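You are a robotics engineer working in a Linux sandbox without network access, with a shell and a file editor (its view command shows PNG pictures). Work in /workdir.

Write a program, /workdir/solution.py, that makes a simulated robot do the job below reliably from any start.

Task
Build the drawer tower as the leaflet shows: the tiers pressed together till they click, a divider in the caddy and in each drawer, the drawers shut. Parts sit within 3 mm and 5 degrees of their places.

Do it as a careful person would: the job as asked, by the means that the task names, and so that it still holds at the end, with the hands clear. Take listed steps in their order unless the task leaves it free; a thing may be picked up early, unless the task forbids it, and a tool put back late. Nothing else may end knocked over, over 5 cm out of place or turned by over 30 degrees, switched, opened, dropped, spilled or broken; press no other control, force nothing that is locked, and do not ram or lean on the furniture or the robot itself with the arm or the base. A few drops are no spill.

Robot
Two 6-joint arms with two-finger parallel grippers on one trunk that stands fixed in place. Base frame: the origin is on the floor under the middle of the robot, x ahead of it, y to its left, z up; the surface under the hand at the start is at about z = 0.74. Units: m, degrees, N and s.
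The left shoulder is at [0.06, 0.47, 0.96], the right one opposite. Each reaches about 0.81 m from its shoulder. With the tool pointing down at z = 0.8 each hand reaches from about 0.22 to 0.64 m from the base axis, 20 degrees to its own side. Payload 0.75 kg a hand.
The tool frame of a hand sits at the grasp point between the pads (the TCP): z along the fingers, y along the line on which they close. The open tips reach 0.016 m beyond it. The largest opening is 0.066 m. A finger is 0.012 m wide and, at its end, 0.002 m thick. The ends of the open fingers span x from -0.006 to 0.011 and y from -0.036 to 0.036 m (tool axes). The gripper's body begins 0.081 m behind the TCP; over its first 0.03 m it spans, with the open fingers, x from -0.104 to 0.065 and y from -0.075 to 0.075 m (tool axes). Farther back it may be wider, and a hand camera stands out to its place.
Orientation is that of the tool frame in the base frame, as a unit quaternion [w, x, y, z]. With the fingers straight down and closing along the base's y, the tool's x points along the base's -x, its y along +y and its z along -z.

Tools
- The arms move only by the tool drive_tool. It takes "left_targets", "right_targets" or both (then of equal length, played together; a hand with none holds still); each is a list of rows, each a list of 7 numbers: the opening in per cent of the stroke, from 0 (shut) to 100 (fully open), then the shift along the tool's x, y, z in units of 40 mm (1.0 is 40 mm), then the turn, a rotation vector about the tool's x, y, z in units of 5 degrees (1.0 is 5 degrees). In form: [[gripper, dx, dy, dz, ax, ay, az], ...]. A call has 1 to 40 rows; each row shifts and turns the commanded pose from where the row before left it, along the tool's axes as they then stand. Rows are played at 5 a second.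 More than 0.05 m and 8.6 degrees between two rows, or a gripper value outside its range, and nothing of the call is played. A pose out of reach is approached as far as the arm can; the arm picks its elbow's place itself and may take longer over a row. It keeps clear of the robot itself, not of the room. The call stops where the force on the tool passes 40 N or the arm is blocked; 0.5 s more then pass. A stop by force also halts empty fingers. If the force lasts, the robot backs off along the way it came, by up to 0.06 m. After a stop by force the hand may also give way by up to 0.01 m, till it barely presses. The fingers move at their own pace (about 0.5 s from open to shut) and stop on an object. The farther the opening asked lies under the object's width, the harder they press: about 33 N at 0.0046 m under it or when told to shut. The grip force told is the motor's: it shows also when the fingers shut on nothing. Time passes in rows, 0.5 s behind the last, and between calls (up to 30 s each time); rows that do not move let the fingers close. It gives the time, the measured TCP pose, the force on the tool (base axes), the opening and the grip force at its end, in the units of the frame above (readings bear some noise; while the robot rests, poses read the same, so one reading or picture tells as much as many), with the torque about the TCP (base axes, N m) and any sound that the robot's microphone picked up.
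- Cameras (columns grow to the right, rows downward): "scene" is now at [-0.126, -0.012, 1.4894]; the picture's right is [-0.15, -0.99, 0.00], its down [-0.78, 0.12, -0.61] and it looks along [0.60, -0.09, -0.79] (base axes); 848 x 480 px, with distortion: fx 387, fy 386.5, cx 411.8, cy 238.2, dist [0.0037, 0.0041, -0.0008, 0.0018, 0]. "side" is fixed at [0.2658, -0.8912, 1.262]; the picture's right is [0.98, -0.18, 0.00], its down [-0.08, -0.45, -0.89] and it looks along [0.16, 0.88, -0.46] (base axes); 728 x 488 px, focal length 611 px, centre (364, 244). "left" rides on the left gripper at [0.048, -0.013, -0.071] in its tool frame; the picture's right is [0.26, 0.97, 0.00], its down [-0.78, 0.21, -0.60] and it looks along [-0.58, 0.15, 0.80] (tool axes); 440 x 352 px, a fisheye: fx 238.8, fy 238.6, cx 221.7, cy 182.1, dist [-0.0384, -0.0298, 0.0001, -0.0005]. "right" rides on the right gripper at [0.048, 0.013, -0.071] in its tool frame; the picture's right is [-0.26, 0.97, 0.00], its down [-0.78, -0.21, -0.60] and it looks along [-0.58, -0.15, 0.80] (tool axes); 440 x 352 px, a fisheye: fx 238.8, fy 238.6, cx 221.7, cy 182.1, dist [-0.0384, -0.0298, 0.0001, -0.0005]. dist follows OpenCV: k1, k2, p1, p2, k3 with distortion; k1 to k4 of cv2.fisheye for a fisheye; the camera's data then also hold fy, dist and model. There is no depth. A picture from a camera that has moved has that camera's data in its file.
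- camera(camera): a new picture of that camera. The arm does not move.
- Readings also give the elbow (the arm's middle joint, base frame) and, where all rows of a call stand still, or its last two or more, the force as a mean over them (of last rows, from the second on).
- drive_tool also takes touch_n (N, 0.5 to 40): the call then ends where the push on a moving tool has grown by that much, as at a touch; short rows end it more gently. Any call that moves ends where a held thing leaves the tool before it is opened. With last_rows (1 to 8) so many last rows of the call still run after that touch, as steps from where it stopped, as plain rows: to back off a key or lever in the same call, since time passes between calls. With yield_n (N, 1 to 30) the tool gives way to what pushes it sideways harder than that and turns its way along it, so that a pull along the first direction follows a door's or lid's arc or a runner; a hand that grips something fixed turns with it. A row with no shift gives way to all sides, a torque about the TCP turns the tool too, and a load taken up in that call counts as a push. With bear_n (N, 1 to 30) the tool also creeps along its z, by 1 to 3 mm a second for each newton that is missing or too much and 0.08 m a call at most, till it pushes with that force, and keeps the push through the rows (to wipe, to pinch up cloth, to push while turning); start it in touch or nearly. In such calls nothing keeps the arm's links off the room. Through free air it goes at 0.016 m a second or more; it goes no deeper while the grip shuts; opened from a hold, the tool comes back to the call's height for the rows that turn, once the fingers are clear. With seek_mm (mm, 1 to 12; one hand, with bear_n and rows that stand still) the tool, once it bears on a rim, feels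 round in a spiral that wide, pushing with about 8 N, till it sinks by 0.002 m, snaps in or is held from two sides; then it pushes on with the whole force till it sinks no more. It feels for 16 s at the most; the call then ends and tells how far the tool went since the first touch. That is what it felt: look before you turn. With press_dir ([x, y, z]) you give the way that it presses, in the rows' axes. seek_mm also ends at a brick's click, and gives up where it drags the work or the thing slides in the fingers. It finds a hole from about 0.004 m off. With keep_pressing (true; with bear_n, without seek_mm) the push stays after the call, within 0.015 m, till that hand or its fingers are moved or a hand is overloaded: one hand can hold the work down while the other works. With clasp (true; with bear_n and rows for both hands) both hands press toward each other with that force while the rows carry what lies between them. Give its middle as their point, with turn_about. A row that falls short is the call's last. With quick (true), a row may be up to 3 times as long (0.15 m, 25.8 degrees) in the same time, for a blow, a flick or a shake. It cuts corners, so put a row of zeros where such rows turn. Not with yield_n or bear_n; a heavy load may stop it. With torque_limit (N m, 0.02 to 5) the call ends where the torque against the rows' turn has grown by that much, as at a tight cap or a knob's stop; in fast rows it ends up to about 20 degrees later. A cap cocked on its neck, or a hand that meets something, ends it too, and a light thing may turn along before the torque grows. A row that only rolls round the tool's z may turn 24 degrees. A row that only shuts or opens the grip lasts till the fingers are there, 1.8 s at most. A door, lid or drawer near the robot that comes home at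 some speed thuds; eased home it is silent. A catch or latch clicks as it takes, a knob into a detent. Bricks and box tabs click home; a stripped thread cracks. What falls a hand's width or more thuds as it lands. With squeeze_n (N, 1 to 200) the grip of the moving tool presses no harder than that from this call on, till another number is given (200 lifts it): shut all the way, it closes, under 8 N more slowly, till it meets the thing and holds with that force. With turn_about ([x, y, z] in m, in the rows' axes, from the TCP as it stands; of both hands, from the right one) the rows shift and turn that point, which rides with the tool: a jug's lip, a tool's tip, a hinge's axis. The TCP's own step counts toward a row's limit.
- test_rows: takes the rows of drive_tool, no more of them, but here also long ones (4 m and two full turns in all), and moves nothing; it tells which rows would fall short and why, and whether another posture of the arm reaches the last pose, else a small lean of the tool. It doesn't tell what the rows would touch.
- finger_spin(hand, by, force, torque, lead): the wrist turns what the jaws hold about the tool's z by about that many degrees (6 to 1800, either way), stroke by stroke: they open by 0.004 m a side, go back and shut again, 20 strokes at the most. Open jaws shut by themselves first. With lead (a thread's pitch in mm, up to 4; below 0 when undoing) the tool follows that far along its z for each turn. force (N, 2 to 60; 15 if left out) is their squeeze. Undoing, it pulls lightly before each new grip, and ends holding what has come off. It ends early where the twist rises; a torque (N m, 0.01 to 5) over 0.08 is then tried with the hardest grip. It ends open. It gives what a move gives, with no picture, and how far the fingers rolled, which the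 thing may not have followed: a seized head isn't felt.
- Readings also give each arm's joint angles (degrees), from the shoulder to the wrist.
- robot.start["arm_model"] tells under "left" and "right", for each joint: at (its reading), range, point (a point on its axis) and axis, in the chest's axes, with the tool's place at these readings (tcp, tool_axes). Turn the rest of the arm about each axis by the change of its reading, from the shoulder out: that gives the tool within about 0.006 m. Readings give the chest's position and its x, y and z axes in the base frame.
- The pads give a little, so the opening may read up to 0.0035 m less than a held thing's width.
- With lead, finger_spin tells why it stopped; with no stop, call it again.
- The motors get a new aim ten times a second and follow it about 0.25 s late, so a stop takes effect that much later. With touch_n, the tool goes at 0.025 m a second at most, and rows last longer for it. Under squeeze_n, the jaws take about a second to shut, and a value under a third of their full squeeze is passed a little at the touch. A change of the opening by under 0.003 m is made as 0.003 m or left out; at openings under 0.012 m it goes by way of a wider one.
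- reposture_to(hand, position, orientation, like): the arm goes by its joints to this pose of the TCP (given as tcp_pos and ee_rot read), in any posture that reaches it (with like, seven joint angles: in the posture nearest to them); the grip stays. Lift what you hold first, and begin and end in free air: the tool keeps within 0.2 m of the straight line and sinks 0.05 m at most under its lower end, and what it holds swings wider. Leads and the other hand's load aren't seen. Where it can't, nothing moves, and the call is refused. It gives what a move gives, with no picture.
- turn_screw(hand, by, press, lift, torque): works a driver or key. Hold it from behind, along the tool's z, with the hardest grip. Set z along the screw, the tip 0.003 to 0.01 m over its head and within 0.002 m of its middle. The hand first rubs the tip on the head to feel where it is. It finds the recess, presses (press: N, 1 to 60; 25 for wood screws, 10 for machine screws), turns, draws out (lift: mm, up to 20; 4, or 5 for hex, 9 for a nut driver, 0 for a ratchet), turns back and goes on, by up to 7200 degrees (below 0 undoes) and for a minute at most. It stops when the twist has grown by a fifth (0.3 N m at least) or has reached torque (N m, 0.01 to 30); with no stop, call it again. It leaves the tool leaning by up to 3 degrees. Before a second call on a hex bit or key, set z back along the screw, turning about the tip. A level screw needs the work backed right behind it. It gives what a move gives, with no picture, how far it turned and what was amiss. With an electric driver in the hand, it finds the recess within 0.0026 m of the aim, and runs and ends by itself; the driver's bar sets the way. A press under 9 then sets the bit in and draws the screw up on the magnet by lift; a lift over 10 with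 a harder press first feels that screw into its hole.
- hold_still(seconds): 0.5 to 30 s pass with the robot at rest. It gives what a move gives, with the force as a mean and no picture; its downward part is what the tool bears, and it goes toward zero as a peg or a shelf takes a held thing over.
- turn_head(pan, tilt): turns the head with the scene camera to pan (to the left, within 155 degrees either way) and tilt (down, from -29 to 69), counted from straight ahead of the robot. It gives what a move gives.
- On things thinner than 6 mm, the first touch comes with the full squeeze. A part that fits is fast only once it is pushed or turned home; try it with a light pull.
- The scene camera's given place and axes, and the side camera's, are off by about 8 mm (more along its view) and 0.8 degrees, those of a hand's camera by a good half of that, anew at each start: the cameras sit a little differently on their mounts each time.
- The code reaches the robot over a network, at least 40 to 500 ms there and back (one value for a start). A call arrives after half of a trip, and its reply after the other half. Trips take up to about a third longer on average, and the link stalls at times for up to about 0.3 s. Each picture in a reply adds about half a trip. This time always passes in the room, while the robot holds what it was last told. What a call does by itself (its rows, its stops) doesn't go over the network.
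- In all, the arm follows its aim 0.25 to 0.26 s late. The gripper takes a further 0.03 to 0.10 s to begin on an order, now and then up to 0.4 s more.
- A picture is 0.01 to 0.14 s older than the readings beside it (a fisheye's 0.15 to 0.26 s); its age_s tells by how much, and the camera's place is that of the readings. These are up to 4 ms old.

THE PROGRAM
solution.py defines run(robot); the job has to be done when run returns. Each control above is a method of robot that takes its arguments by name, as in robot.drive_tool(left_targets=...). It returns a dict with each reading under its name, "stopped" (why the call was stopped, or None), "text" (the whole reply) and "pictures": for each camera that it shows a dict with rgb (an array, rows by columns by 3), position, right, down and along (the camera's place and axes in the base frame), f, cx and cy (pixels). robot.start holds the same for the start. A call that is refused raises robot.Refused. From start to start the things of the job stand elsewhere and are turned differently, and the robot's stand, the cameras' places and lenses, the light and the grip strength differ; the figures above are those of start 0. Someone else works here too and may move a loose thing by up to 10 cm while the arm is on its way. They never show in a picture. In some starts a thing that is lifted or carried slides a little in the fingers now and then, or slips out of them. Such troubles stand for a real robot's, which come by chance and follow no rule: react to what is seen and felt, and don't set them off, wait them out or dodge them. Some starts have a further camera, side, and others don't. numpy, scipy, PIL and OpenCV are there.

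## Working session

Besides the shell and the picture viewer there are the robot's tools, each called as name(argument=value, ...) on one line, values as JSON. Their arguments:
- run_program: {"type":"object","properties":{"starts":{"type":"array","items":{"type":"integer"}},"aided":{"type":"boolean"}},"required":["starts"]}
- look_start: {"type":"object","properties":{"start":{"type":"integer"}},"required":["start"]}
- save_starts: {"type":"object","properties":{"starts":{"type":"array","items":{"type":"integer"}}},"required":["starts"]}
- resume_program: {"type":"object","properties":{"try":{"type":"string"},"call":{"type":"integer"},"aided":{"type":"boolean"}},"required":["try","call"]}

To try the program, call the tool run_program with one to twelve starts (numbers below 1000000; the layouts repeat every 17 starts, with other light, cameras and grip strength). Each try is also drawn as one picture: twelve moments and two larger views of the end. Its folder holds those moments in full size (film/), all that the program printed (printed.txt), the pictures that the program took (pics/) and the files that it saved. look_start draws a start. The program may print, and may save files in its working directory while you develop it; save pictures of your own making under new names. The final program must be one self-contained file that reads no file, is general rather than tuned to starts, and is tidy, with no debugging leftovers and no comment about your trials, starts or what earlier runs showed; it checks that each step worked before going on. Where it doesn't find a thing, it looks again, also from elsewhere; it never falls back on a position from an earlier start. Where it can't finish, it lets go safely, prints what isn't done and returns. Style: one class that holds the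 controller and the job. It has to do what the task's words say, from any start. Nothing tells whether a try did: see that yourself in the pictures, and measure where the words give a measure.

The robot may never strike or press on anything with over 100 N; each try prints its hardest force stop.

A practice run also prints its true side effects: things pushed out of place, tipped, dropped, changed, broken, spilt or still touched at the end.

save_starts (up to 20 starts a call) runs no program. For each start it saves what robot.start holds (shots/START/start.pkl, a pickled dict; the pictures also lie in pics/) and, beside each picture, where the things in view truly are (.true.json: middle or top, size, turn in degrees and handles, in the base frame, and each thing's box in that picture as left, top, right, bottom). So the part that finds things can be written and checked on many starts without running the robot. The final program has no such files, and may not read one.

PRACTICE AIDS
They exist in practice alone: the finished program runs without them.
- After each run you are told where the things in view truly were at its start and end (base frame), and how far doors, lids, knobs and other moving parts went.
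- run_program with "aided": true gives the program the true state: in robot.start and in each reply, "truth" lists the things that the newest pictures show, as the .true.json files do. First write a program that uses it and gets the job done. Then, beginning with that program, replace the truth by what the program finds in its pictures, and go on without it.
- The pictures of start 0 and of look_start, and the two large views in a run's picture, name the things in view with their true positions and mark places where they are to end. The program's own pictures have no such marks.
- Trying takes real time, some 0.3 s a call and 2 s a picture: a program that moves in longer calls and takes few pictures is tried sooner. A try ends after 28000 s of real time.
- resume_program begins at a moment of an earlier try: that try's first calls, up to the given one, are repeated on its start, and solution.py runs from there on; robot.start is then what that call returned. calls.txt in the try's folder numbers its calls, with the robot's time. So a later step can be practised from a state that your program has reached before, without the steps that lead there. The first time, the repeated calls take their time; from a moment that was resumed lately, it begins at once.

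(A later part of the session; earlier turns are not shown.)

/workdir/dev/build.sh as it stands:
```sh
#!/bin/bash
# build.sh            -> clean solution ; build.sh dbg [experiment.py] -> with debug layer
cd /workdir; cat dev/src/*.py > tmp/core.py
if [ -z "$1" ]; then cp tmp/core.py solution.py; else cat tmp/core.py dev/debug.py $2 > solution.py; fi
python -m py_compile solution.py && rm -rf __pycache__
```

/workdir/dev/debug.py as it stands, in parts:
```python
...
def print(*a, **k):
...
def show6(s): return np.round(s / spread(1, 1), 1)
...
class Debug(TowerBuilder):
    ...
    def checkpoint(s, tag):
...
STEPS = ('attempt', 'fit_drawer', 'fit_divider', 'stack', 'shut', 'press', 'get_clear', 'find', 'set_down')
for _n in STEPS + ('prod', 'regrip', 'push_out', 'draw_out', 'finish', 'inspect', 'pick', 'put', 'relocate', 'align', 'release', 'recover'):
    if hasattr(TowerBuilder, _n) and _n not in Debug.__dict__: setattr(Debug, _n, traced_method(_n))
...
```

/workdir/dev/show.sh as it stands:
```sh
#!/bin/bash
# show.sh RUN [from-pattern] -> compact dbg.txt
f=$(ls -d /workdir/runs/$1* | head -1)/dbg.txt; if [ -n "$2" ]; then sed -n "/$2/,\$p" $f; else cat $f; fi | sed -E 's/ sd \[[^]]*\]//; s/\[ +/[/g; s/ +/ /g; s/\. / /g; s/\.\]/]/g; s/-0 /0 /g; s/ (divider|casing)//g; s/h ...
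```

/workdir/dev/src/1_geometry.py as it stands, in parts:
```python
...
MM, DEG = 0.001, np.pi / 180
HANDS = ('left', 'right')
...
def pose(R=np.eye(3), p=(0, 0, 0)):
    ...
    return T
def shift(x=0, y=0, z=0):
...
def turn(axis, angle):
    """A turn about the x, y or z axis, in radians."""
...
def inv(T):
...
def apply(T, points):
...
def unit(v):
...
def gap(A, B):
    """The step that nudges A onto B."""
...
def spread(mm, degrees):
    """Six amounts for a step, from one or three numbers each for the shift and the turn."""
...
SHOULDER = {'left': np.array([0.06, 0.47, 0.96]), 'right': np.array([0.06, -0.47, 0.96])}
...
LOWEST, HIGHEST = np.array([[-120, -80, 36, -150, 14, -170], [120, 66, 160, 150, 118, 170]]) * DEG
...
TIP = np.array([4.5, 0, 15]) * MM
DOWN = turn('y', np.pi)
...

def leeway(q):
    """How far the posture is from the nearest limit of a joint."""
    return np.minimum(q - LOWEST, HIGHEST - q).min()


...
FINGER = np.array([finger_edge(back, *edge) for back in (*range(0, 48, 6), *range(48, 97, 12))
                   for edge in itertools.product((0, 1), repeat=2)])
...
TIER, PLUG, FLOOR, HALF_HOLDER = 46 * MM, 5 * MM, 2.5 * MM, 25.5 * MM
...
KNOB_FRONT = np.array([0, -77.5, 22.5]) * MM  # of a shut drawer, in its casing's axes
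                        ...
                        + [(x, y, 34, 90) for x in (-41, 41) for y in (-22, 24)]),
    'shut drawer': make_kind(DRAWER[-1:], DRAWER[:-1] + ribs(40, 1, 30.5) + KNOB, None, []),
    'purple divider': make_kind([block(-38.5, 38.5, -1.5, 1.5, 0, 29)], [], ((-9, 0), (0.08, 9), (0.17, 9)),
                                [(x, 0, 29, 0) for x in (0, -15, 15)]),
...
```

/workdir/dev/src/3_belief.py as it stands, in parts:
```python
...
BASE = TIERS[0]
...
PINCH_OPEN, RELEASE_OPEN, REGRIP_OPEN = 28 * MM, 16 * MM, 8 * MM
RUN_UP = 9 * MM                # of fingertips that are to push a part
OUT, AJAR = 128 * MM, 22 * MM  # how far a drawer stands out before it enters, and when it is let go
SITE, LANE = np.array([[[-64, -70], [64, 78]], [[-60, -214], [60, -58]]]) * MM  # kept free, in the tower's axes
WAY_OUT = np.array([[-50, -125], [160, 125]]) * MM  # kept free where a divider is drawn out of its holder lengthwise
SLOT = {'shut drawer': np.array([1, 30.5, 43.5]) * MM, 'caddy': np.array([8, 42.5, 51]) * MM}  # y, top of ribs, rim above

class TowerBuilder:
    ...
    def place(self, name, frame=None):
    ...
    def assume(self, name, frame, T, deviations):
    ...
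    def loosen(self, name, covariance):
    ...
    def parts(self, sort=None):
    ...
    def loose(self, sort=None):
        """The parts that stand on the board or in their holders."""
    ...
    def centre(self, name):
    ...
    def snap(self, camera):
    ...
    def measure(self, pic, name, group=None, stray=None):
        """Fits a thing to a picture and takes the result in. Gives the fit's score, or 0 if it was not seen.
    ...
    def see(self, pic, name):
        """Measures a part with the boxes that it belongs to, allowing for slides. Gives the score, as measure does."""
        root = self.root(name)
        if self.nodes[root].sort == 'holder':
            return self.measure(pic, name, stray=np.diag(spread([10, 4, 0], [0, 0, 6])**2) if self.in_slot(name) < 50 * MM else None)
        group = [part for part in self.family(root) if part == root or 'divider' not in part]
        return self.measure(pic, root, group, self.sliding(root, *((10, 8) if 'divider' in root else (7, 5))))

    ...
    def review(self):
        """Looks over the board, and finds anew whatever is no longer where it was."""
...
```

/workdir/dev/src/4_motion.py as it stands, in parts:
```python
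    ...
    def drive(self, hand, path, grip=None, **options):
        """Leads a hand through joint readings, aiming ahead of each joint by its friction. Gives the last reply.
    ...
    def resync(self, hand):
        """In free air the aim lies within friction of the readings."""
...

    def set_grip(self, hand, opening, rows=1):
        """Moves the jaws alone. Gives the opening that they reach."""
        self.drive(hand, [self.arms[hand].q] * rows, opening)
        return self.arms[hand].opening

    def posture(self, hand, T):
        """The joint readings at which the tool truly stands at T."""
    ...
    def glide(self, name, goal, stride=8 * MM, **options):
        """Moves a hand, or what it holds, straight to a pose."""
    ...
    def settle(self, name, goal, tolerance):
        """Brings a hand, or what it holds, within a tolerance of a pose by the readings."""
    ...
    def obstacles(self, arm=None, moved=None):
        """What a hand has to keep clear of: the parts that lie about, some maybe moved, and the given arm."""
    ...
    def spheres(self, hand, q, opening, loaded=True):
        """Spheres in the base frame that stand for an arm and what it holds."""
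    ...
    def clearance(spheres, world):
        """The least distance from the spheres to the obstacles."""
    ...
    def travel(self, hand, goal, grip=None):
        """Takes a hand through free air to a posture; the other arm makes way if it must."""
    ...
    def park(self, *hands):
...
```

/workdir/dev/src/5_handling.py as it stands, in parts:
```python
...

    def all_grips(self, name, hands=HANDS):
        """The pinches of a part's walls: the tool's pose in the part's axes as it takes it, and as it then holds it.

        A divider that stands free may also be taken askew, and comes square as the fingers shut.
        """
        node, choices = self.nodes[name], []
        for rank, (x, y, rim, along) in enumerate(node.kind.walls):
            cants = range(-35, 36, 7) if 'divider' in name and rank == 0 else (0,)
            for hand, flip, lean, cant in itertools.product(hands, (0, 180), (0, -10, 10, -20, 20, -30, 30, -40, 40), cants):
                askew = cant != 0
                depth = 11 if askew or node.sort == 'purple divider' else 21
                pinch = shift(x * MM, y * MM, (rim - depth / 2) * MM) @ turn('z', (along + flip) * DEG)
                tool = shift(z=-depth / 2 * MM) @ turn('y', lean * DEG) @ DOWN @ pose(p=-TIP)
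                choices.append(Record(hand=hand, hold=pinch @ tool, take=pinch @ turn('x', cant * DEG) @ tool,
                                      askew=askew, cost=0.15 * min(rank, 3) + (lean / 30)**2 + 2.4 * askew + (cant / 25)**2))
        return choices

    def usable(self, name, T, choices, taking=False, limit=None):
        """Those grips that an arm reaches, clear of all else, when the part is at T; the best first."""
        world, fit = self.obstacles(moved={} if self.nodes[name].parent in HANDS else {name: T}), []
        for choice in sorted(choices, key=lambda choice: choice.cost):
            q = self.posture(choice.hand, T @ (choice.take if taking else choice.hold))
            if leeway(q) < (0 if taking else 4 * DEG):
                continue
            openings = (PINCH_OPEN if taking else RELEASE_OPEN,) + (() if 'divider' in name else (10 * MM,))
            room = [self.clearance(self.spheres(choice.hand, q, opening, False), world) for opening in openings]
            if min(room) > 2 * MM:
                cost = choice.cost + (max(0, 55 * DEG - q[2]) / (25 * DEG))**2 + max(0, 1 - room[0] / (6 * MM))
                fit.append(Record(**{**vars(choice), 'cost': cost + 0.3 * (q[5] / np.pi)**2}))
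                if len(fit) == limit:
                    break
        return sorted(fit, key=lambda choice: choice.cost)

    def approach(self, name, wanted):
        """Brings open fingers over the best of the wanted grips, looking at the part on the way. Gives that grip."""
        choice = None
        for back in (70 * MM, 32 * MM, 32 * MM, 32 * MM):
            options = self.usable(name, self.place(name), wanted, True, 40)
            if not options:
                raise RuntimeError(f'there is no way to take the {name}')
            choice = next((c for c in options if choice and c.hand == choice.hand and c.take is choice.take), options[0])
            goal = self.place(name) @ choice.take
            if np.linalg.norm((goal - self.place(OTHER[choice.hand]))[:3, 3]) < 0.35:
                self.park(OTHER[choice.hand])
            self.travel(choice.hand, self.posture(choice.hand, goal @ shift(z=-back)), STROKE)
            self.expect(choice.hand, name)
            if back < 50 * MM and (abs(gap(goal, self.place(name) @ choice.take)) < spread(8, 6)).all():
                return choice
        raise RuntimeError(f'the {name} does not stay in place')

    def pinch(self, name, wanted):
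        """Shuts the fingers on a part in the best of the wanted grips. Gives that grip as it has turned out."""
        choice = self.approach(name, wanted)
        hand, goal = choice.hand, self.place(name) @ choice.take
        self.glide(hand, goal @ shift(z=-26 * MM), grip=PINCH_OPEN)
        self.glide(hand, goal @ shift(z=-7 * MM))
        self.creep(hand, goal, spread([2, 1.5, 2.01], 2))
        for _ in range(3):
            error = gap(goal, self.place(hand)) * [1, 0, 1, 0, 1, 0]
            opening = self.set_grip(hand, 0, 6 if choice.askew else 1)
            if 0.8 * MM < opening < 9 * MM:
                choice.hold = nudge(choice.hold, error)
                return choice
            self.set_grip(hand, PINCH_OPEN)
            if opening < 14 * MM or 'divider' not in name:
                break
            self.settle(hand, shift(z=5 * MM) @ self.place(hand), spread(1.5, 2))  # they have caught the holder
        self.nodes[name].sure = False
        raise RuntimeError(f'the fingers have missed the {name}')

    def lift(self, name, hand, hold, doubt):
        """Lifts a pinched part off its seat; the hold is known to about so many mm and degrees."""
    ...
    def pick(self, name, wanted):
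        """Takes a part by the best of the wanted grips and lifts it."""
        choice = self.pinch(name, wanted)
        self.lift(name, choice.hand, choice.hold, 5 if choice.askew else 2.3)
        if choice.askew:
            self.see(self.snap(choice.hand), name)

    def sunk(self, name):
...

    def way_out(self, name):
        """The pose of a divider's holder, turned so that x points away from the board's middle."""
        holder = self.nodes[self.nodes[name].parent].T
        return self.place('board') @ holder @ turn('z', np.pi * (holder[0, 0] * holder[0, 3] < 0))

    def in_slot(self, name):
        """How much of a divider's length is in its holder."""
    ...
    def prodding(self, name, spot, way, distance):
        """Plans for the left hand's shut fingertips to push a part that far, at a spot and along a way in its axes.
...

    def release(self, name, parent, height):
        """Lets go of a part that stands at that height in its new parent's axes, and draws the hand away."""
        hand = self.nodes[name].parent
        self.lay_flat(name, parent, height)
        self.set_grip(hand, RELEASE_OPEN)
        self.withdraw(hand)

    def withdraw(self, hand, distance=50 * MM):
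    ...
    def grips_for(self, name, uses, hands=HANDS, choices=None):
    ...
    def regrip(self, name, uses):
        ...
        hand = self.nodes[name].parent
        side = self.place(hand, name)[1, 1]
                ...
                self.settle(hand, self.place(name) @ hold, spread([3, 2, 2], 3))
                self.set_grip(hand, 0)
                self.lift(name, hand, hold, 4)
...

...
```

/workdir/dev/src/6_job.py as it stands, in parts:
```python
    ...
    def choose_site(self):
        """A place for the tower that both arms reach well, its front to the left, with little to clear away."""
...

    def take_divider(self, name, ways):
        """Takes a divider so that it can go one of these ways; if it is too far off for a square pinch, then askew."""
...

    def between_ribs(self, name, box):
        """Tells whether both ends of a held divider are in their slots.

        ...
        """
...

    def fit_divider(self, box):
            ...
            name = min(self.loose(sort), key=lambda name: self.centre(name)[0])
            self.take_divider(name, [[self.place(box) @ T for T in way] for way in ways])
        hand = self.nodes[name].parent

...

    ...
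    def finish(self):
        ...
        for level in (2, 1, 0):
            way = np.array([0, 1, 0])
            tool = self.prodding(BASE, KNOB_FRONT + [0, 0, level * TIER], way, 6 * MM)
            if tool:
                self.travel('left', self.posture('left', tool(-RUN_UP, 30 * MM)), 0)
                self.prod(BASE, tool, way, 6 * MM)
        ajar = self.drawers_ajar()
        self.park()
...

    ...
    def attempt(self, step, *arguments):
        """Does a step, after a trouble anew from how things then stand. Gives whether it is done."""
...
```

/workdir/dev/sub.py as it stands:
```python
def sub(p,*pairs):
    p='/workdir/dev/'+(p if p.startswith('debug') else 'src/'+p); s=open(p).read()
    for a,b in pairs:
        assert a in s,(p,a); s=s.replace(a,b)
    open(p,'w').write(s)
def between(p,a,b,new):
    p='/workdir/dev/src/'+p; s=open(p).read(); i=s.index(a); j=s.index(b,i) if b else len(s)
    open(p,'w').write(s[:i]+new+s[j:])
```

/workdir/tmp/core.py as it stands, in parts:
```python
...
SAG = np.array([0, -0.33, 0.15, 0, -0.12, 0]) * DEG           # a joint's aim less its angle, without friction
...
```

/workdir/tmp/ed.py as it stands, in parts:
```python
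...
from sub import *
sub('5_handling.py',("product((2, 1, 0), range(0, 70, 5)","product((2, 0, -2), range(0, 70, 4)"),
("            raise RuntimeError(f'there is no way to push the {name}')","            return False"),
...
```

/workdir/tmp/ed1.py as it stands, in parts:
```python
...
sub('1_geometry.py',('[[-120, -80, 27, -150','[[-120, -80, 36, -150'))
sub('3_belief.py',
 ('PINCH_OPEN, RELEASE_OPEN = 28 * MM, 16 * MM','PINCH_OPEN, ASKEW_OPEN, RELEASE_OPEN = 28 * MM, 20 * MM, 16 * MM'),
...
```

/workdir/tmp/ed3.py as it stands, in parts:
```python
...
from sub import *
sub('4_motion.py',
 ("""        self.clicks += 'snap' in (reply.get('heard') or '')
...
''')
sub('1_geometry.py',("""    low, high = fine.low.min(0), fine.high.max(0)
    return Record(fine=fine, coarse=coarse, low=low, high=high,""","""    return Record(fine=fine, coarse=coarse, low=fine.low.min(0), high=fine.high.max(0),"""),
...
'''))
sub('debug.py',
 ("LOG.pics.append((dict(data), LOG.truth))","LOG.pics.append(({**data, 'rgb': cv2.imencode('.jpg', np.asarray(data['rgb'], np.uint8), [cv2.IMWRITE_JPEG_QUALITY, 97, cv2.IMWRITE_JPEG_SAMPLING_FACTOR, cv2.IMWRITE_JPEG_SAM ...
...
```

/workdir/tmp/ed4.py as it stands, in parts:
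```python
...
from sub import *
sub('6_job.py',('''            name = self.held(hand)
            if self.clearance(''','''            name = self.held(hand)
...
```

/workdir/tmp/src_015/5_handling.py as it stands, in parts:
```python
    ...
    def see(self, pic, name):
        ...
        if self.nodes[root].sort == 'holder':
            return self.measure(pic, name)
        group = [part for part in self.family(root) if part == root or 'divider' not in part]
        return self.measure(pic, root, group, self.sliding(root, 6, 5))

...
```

```bash
cd /workdir; mkdir -p dev/old; cp -r dev/src dev/old/src_037; cat > tmp/e.py <<'EOF'
import sys; sys.path.insert(0,'/workdir/dev')
from sub import *
between('5_handling.py','    def all_grips(self','    def usable(self','''    def all_grips(self, name, hands=HANDS):
        """The pinches of a part's walls, each with the tool's pose in the part's axes as its hold."""
        node, choices = self.nodes[name], []
        depth = {'holder': 7, 'purple divider': 11}.get(node.sort, 21)
        for rank, (x, y, rim, along) in enumerate(node.kind.walls):
            for hand, flip, lean in itertools.product(hands, (0, 180), (0, -10, 10, -20, 20, -30, 30, -40, 40)):
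                pinch = shift(x * MM, y * MM, (rim - depth / 2) * MM) @ turn('z', (along + flip) * DEG)
                tool = shift(z=-depth / 2 * MM) @ turn('y', lean * DEG) @ DOWN @ pose(p=-TIP)
                choices.append(Record(hand=hand, hold=pinch @ tool, cost=0.15 * min(rank, 3) + (lean / 30)**2))
        return choices

''')
sub('5_handling.py',
("""                pinch = shift(x * MM, y * MM, (rim - depth / 2) * MM) @ turn('z', (along + flip) * DEG)
                tool = shift(z=-depth / 2 * MM) @ turn('y', lean * DEG) @ DOWN @ pose(p=-TIP)
                choices.append(Record(hand=hand, hold=pinch @ tool, cost=0.15 * min(rank, 3) + (lean / 30)**2))
""","""                hold = fingers_at(np.array([x, y, rim - depth]) * MM, (along + flip) * DEG, lean * DEG)
                choices.append(Record(hand=hand, hold=hold, cost=0.15 * min(rank, 3) + (lean / 30)**2))
"""),
("T @ (choice.take if taking else choice.hold))","T @ choice.hold)"),
("c.take is choice.take","c.hold is choice.hold"),("choice.take","choice.hold"),
("self.set_grip(hand, 0, 6 if choice.askew else 1)","self.set_grip(hand, 0)"),
("""        self.lift(name, choice.hand, choice.hold, 5 if choice.askew else 2.3)
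        if choice.askew:
            self.see(self.snap(choice.hand), name)
""","""        self.lift(name, choice.hand, choice.hold, 2.3)
"""))
between('5_handling.py','    def way_out(self','    def release(self','''    def slide_board(self, distance):
        """Slides the board by its nearest holder that far toward the left shoulder, or away from it."""
        hand, before = 'left', self.place('board')
        holder = min(self.parts('holder'), key=lambda name: np.linalg.norm(self.centre(name) - SHOULDER[hand]))
        way = unit((SHOULDER[hand] - self.centre(holder)) * [1, 1, 0]) * np.sign(distance)
        options = self.all_grips(holder, (hand,))
        options = [c for c in self.usable(holder, self.place(holder), options, True)
                   if leeway(self.posture(hand, pose(p=way * abs(distance)) @ self.place(holder) @ c.hold)) > 0]
        if not options:
            raise RuntimeError('the board cannot be slid')
        start = self.place(holder) @ shift(z=-2 * MM) @ options[0].hold
        self.travel(hand, self.posture(hand, shift(z=50 * MM) @ start), 42 * MM)
        self.glide(hand, shift(z=12 * MM) @ start)
        self.settle(hand, start, spread([2, 2, 1.5], 2))
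        grasped = self.set_grip(hand, 0) > 10 * MM
        hold = self.place(holder, hand)
        for _ in range(int(abs(distance) / (4 * MM)) + 12 if grasped else 0):
            gone = (self.place(hand) - start)[:3, 3] @ way
            if gone > abs(distance):
                break
            felt = self.glide(hand, pose(p=way * (gone + 6 * MM)) @ start, 3 * MM)[f'{hand}_force']
            print('>>> slide', gap(start, self.place(hand)) / spread(1, 1), felt, self.arms[hand].opening)
            self.loosen('board', np.diag(spread([4, 4, 0], [0, 0, 0.9])**2))
            self.assume(holder, hand, hold, spread(0.3, 1e3))
            if np.linalg.norm(felt) > 33 or self.arms[hand].opening < 10 * MM:
                break
        self.set_grip(hand, 42 * MM, 8)
        self.glide(hand, shift(z=50 * MM) @ self.place(hand))
        self.resync(hand)
        self.loosen('board', np.diag(spread([4, 4, 0], 0)**2))
        self.review()
        self.home, self.site = self.place('board') @ inv(before) @ self.home, self.place(BASE)

    def prod(self, name, spot, way, distance):
        """Pushes a part that far with the left hand's shut fingertips, at a spot and along a way given in its axes."""
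        hand, world, run_up = 'left', self.obstacles(), 9 * MM

        def tool(progress, back=0):
            T = pose(axes) @ pose(p=-TIP) @ shift(z=6 * MM)
            fingers = apply(T, np.vstack([FINGER, FINGER * [1, -1, 1]]))
            lead = (fingers[fingers[:, 2] < 5 * MM] @ way).max()
            return self.place(name) @ pose(p=spot + way * (progress - lead)) @ T @ shift(z=-back)

        def free(T):
            q = self.posture(hand, T)
            return leeway(q) > ease * DEG and q[2] > LOWEST[2] + 5 * ease * DEG \\
                and self.clearance(self.spheres(hand, q, 0), world) > 4 * MM

        for ease, lean, azimuth, roll in itertools.product((2, 0), range(0, 70, 4), range(0, 360, 10), range(0, 360, 90)):
            z = -(turn('z', azimuth * DEG) @ turn('y', lean * DEG))[:3, 2]
            x = unit(np.cross(way, z))
            axes = np.c_[x, np.cross(z, x), z] @ turn('z', roll * DEG)[:3, :3]
            if free(tool(-run_up)) and free(tool(-run_up, 30 * MM)):
                break
        else:
            return
        self.travel(hand, self.posture(hand, tool(-run_up, 30 * MM)), 0)
        self.glide(hand, tool(-run_up, 4 * MM))
        self.settle(hand, tool(-run_up), spread(2, 1.5))
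        for progress in (0, distance):
            self.glide(hand, tool(progress), 4 * MM)
        self.glide(hand, tool(distance - run_up, 4 * MM))
        self.withdraw(hand, 35 * MM)
        self.nodes[name].T = self.nodes[name].T @ pose(p=way * distance)
        self.loosen(name, np.diag(spread(0.5 + 5 * abs(way), [0.1, 0.1, 2])**2))

''')
sub('1_geometry.py',("None, []),\n}","None, [(0, 0, 12, 0)]),\n}"),
("""def leeway(q):""","""def fingers_at(point, angle, lean):
    \"\"\"The tool's pose that has the fingertips at a point, from above, turned by an angle and leaning in the pads' plane.\"\"\"
    return pose(p=point) @ turn('z', angle) @ turn('y', lean) @ DOWN @ pose(p=-TIP)


def leeway(q):"""))
sub('3_belief.py',("RUN_UP = 9 * MM                # of fingertips that are to push a part\n",""),
("WAY_OUT = np.array([[-50, -125], [160, 125]]) * MM  # kept free where a divider is drawn out of its holder lengthwise\n",""),
("""            return self.measure(pic, name, stray=np.diag(spread([10, 4, 0], [0, 0, 6])**2) if self.in_slot(name) < 50 * MM else None)
""","""            return self.measure(pic, name)
"""))
between('6_job.py','    def take_divider(self','    def between_ribs(self','''    def out_of_reach(self, name):
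        """How much nearer to the left shoulder a divider would have to stand for a square pinch."""
        grips, T = self.all_grips(name), self.place(name)
        way = unit((SHOULDER['left'] - T[:3, 3]) * [1, 1, 0])
        return next((d for d in np.arange(0, 0.12, 0.004)
                     if any(leeway(self.posture(c.hand, pose(p=way * d) @ T @ c.hold)) > 3 * DEG for c in grips)), 0.12)

    def take_divider(self, name, box, ways):
        """Takes a divider so that it can go one of these ways into a box, having drawn the board nearer if need be."""
        if self.out_of_reach(name):
            self.slide_board(0.85 * max(map(self.out_of_reach, self.loose(self.nodes[name].sort))) + 8 * MM)
        self.pick(name, [grip for way in ways for grip in self.grips_for(name, [self.place(box) @ T for T in way])])

''')
sub('6_job.py',("self.take_divider(name, [[self.place(box) @ T for T in way] for way in ways])","self.take_divider(name, box, ways)"),
("""            way = np.array([0, 1, 0])
            tool = self.prodding(BASE, KNOB_FRONT + [0, 0, level * TIER], way, 6 * MM)
            if tool:
                self.travel('left', self.posture('left', tool(-RUN_UP, 30 * MM)), 0)
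                self.prod(BASE, tool, way, 6 * MM)
""","""            self.prod(BASE, KNOB_FRONT + [0, 0, level * TIER], np.array([0, 1, 0]), 6 * MM)
"""))
sub('debug.py',("'push_out'","'slide_board'"))
EOF
python tmp/e.py; grep -n "keep_pressing\|commanded pose" -r runs/037_start70/dbg.txt | head -2 | cut -c1-400
```

```text
60:   !! 81 ['stopped in row 1 (left hand): the force on the tool passed its limit at 40 N (the readings are from after the stop); the commanded pose is now the measured one']
70:RuntimeError: the left arm stopped: stopped in row 1 (left hand): the force on the tool passed its limit at 40 N (the readings are from after the stop); the commanded pose is now the measured one
```

```bash
cd /workdir; cat > tmp/e.py <<'EOF'
import sys; sys.path.insert(0,'/workdir/dev')
from sub import *
sub('4_motion.py',("""    def set_grip(self""",'''    def relax(self, hand):
        """Takes the aim of an arm that pushes back to where the arm is."""
        arm = self.arms[hand]
        self.drive(hand, np.linspace(arm.q, 2 * arm.q + SAG + arm.way * arm.slack - arm.aim, 7)[1:])

    def set_grip(self'''))
sub('5_handling.py',("""        self.set_grip(hand, 42 * MM, 8)
""","""        self.relax(hand)
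        self.set_grip(hand, 42 * MM)
"""))
EOF
python tmp/e.py
cat > tmp/exp.py <<'EOF'
def experiment(b):
    b.attempt(b.find_parts); b.done=1; b.review(); b.home=b.site=b.choose_site()
    name=max(b.loose('purple divider'),key=lambda n:b.centre(n)[0])
    b.checkpoint('take'); B=b.place('board')
    d=b.out_of_reach(name); b.slide_board(0.85*d+8*MM)
    builtins.print('need',d,'then',b.out_of_reach(name),show6(gap(B,b.place('board'))))
    b.approach(name,b.all_grips(name)); b.park()
    b.checkpoint('back')
    b.slide_board(-0.85*d-8*MM); builtins.print('back',show6(gap(B,b.place('board'))))
EOF
dev/build.sh dbg tmp/exp.py
```

```text
(no output)
```

run_program(starts=[70,72,79,83], aided=true)

```text
start 70: the program ran to its end; ended at 126 s after 41 calls; force stops 0; side effects: none; picture: runs/038_start70/film.png
truly, at the start (base frame, m): small cream drawer middle [0.378, 0.095, 0.773], turned -124.0 degrees; low purple divider middle [0.536, 0.103, 0.767], turned -104.0 degrees; small cream drawer middle [0.465, 0.338, 0.773], turned 25.0 degrees; low purple divider middle [0.582, 0.092, 0.767], turned -104.0 degrees; small cream drawer middle [0.613, 0.228, 0.773], turned -102.0 degrees; low purple divider middle [0.629, 0.08, 0.767], turned -104.0 degrees; tall yellow divider middle [0.51, -0.21, 0.776], turned -104.0 degrees; pink casing middle [0.286, -0.363, 0.778], turned -122.0 degrees; teal casing middle [0.326, -0.151, 0.778], turned 170.0 degrees; white brush caddy middle [0.5, -0.425, 0.786], turned -144.0 degrees; grey work board middle [0.46, -0.038, 0.752], turned -104.0 degrees; white casing middle [0.504, -0.049, 0.778], turned -104.0 degrees
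truly, at the end (base frame, m): small cream drawer middle [0.377, 0.095, 0.773], turned -124.0 degrees; low purple divider middle [0.535, 0.104, 0.767], turned -104.0 degrees; small cream drawer middle [0.464, 0.338, 0.773], turned 26.0 degrees; low purple divider middle [0.582, 0.092, 0.767], turned -104.0 degrees; small cream drawer middle [0.612, 0.228, 0.773], turned -102.0 degrees; low purple divider middle [0.628, 0.081, 0.767], turned -104.0 degrees; tall yellow divider middle [0.51, -0.209, 0.776], turned -104.0 degrees; pink casing middle [0.286, -0.363, 0.778], turned -122.0 degrees; teal casing middle [0.326, -0.151, 0.778], turned 170.0 degrees; white brush caddy middle [0.501, -0.424, 0.786], turned -144.0 degrees
need 0.084 then 0.08 [-0.5 -0.4 -0.1 -0.   0.   0.2]
RuntimeError: there is no way to take the purple divider 3

start 72: the program ran to its end; ended at 165 s after 49 calls; force stops 0; side effects: none; picture: runs/038_start72/film.png
truly, at the start (base frame, m): small cream drawer middle [0.431, 0.183, 0.773], turned -89.0 degrees; low purple divider middle [0.553, 0.169, 0.767], turned -92.0 degrees; small cream drawer middle [0.426, 0.362, 0.773], turned 139.0 degrees; low purple divider middle [0.601, 0.167, 0.767], turned -92.0 degrees; small cream drawer middle [0.591, 0.404, 0.77], turned -169.0 degrees; low purple divider middle [0.649, 0.165, 0.767], turned -92.0 degrees; tall yellow divider middle [0.59, -0.143, 0.776], turned -92.0 degrees; pink casing middle [0.383, -0.272, 0.778], turned -178.0 degrees; teal casing middle [0.405, -0.03, 0.778], turned -69.0 degrees; white brush caddy middle [0.582, -0.323, 0.786], turned -144.0 degrees; grey work board middle [0.507, 0.016, 0.752], turned -92.0 degrees; white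 casing middle [0.552, 0.014, 0.778], turned -92.0 degrees
truly, at the end (base frame, m): small cream drawer middle [0.43, 0.183, 0.773], turned -89.0 degrees; low purple divider middle [0.553, 0.169, 0.767], turned -92.0 degrees; small cream drawer middle [0.426, 0.362, 0.773], turned 139.0 degrees; low purple divider middle [0.601, 0.167, 0.767], turned -92.0 degrees; small cream drawer middle [0.59, 0.404, 0.77], turned -169.0 degrees; low purple divider middle [0.649, 0.165, 0.767], turned -92.0 degrees; tall yellow divider middle [0.59, -0.143, 0.776], turned -92.0 degrees; pink casing middle [0.383, -0.272, 0.778], turned -178.0 degrees; teal casing middle [0.405, -0.03, 0.778], turned -69.0 degrees; white brush caddy middle [0.582, -0.323, 0.786], turned -144.0 degrees
need 0.044 then 0.044 [-0.1 -0.  -0.1  0.   0.  -0. ]
RuntimeError: there is no way to take the purple divider 3

start 79: the program ran to its end; ended at 200 s after 67 calls; force stops 0; side effects: none; picture: runs/038_start79/film.png
truly, at the start (base frame, m): small cream drawer middle [0.415, 0.148, 0.773], turned 171.0 degrees; low purple divider middle [0.564, 0.112, 0.767], turned -102.0 degrees; small cream drawer middle [0.484, 0.336, 0.773], turned -157.0 degrees; low purple divider middle [0.611, 0.102, 0.767], turned -102.0 degrees; small cream drawer middle [0.616, 0.248, 0.773], turned -14.0 degrees; low purple divider middle [0.658, 0.092, 0.767], turned -102.0 degrees; tall yellow divider middle [0.549, -0.202, 0.776], turned -102.0 degrees; pink casing middle [0.385, -0.339, 0.778], turned 108.0 degrees; teal casing middle [0.396, -0.095, 0.778], turned 159.0 degrees; white brush caddy middle [0.543, -0.415, 0.786], turned -103.0 degrees; grey work board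 middle [0.493, -0.032, 0.752], turned -102.0 degrees; white casing middle [0.537, -0.041, 0.778], turned -102.0 degrees
truly, at the end (base frame, m): small cream drawer middle [0.348, 0.17, 0.773], turned 178.0 degrees; low purple divider middle [0.489, 0.156, 0.767], turned -94.0 degrees; small cream drawer middle [0.397, 0.365, 0.773], turned -150.0 degrees; low purple divider middle [0.537, 0.151, 0.767], turned -94.0 degrees; small cream drawer middle [0.54, 0.292, 0.773], turned -8.0 degrees; low purple divider middle [0.585, 0.146, 0.767], turned -94.0 degrees; tall yellow divider middle [0.519, -0.158, 0.776], turned -94.0 degrees; pink casing middle [0.379, -0.314, 0.778], turned 116.0 degrees; teal casing middle [0.355, -0.071, 0.778], turned 167.0 degrees; white brush caddy middle [0.542, -0.388, 0.783], turned -94.0 degrees; white casing middle [0.491, -0.002, 0.778], turned -95.0 degrees; grey work board middle [0.439, 0.008, 0.752], turned -94.0 degrees; drawer tower leaflet middle [0.894, -0.013, 0.873], turned -102.0 degrees; towel middle [0.924, 0.338, 0.766], its own corners [[0.91, 0.246, 0.743], [0.983, 0.32, 0.743], [0.999, 0.437, 0.743], [0.856, 0.273, 0.773]], 20% lying open; yellow t-shirt middle [0.777, -0.552, 0.778], its own corners (two of the hem, then the upper outer ends) [[0.86, -0.561, 0.745], [0.788, -0.558, 0.745], [0.756, -0.443, 0.745], [0.819, -0.637, 0.745]], the middle of its top edge [0.7, -0.511, 0.747], 20% lying open; white washing tub middle [0.783, -0.543, 0.775], turned 78.0 degrees
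need 0.096 then 0.004 [-24.2 -56.9   0.5  -0.    0.    6.6]
RuntimeError: the purple divider 3 is not where it should be

start 83: the program ran to its end; ended at 143 s after 46 calls; force stops 0; side effects: none; picture: runs/038_start83/film.png
truly, at the start (base frame, m): small cream drawer middle [0.367, 0.123, 0.773], turned -48.0 degrees; low purple divider middle [0.535, 0.169, 0.767], turned -100.0 degrees; small cream drawer middle [0.413, 0.334, 0.773], turned 75.0 degrees; low purple divider middle [0.582, 0.161, 0.767], turned -100.0 degrees; small cream drawer middle [0.585, 0.359, 0.773], turned 43.0 degrees; low purple divider middle [0.63, 0.153, 0.767], turned -100.0 degrees; tall yellow divider middle [0.531, -0.145, 0.776], turned -100.0 degrees; pink casing middle [0.333, -0.346, 0.775], turned -96.0 degrees; teal casing middle [0.355, -0.115, 0.778], turned 86.0 degrees; white brush caddy middle [0.6, -0.303, 0.784], turned 57.0 degrees; grey work board middle [0.469, 0.023, 0.752], turned -100.0 degrees; white casing middle [0.513, 0.015, 0.778], turned -100.0 degrees
truly, at the end (base frame, m): small cream drawer middle [0.35, 0.126, 0.773], turned -46.0 degrees; low purple divider middle [0.515, 0.179, 0.767], turned -98.0 degrees; small cream drawer middle [0.391, 0.339, 0.773], turned 77.0 degrees; low purple divider middle [0.563, 0.173, 0.767], turned -98.0 degrees; small cream drawer middle [0.562, 0.368, 0.773], turned 45.0 degrees; low purple divider middle [0.61, 0.166, 0.767], turned -98.0 degrees; tall yellow divider middle [0.523, -0.135, 0.776], turned -98.0 degrees; pink casing middle [0.332, -0.345, 0.775], turned -95.0 degrees; teal casing middle [0.346, -0.112, 0.778], turned 88.0 degrees; white brush caddy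 middle [0.6, -0.294, 0.783], turned 54.0 degrees
need 0.052000000000000005 then 0.024 [ -3.5 -13.2   0.    0.    0.    2.1]
RuntimeError: there is no way to take the purple divider 3
```

```bash
cd /workdir; for s in 70 72 79 83; do echo S$s; W=110 dev/show.sh 038_start$s slide_board | grep -E '>>>|!!' | cut -c10- | awk 'NR<16||NR%4==0'; done; W=130 dev/show.sh 038_start79 slide_board | grep ' p[0-9]'
```

```text
S70
 [0.57 0.29 -1.85 1.14 0.73 -0.7 ] [29.1, -19.2, -7.0] 0.0193
S72
 [2.17 -0.8 0.56 -0.69 -0.33 -0.35] [28.9, -16.7, -6.4] 0.0195
S79
 [0.24 0.11 -2.42 1.21 0.23 0.29] [26.1, -15.6, -5.3] 0.0195
 [-1.3 5.68 -2.17 0.53 -0.04 -0.07] [27.0, -15.8, -6.2] 0.0193
 [-2.18 9.46 -2.69 0.52 0.08 -0.36] [28.1, -16.2, -4.3] 0.0193
 [-3.76 13.14 -3.04 0.18 0.38 -0.73] [21.5, -13.9, -5.8] 0.0193
 [-5.16 17.04 -3.29 0.21 0.41 -0.86] [13.9, -12.1, -2.9] 0.0193
 [-6.81 22.76 -4.44 -0.09 0.06 -0.72] [25.8, -17.9, -3.5] 0.0196
 [-8.63 27.2 -4.74 0.04 0.14 -0.17] [25.2, -18.6, -3.7] 0.0196
 [-10.38 32.19 -5.55 0.24 0.25 0.16] [25.5, -17.6, -3.5] 0.0199
 [-12.53 37.27 -6.34 0.08 0.2 0.48] [24.7, -18.9, -0.3] 0.0201
 [-14.44 42.21 -6.94 -0.1 0.33 0.15] [22.0, -18.7, 0.8] 0.0203
 [-16.1 47.11 -7.43 -0.01 -0.16 0.26] [21.3, -18.4, 0.3] 0.0204
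 [-17.82 51.55 -8.29 0.07 0.11 0.47] [22.7, -19.4, -0.3] 0.0206
 [-19.31 55.49 -8.81 0.23 0.21 0.03] [21.9, -20.1, 0.7] 0.0206
 [-20.65 59.18 -9.07 0.15 0.32 0.04] [20.4, -20.6, 0.7] 0.0206
 [-22.83 64.82 -9.76 -0.17 0.13 0.32] [19.8, -22.0, 0.9] 0.0208
 [-25.38 69.46 -10.56 0.01 0.06 0.71] [19.8, -22.8, 2.5] 0.0211
S83
 [1 -3.5 0.96 -0.94 -0.55 -0.03] [25.7, -17.5, -10.1] 0.0192
 [2.39 -8.81 0.93 -0.21 -0.22 -0.47] [22.9, -15.8, -11.5] 0.0192
 [4.17 -14.49 1.12 0.26 0.17 -0.82] [23.6, -17.2, -10.7] 0.0192
 [6.41 -21.59 1.04 0.29 -0.04 -0.92] [25.0, -17.8, -12.5] 0.0192
 c62 p19 f77 scene white: ok 0.82/37 s10 [10.9 6.5 0.1 0.1 0 -0.7] 
 c62 p19 f78 scene drawer 1: ok 0.74/49 s4 [-3.5 -2.6 -0.2 0 0 -1.1] T [-4.3 4.1 -0.8] -0.2 0.1/0
 c62 p19 f79 scene caddy: NO 0.36/48 s0 [0 0 0 0 0 0] T [-4.9 12.6 0.9] -2.4 0.4/15
 c62 p19 f80 scene pink: ok 0.65/56 s34 [-1.1 -4.3 -0.7 0 0 0.5] T [-6.1 -2.1 -1.5] -1.5 0.2/0
 c62 p19 f81 scene drawer 2: ok 0.66/41 s30 [-2.2 2 0.5 0 0.1 -0.4] T [-4.5 7.6 -0.1] 0.3 0.2/0
 c62 p19 f82 scene teal: ok 0.69/46 s25 [1.6 -0.3 0.4 0 0 -0.1] T [-3.1 2.1 -0.1] -0.8 0.2/0
 c62 p19 f83 scene drawer 3: ok 0.66/47 s32 [1.7 -1.2 0.4 0 0 -0.3] T [-5 7.6 -0.4] 0.4 0.1/0
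 c65 p21 f90 right caddy: ok 0.85/107 s14 [-3.4 1.4 5.7 0.4 14.7 -0.1] T [-5 1.1 -3.3] 0.3 14.5/15
 c67 p22 f91 left purple 3: NO 0.32/25 s0 [0 0 0 0 0 0] T [11.2 1.2 0 ] -1.1 0.1/0
```

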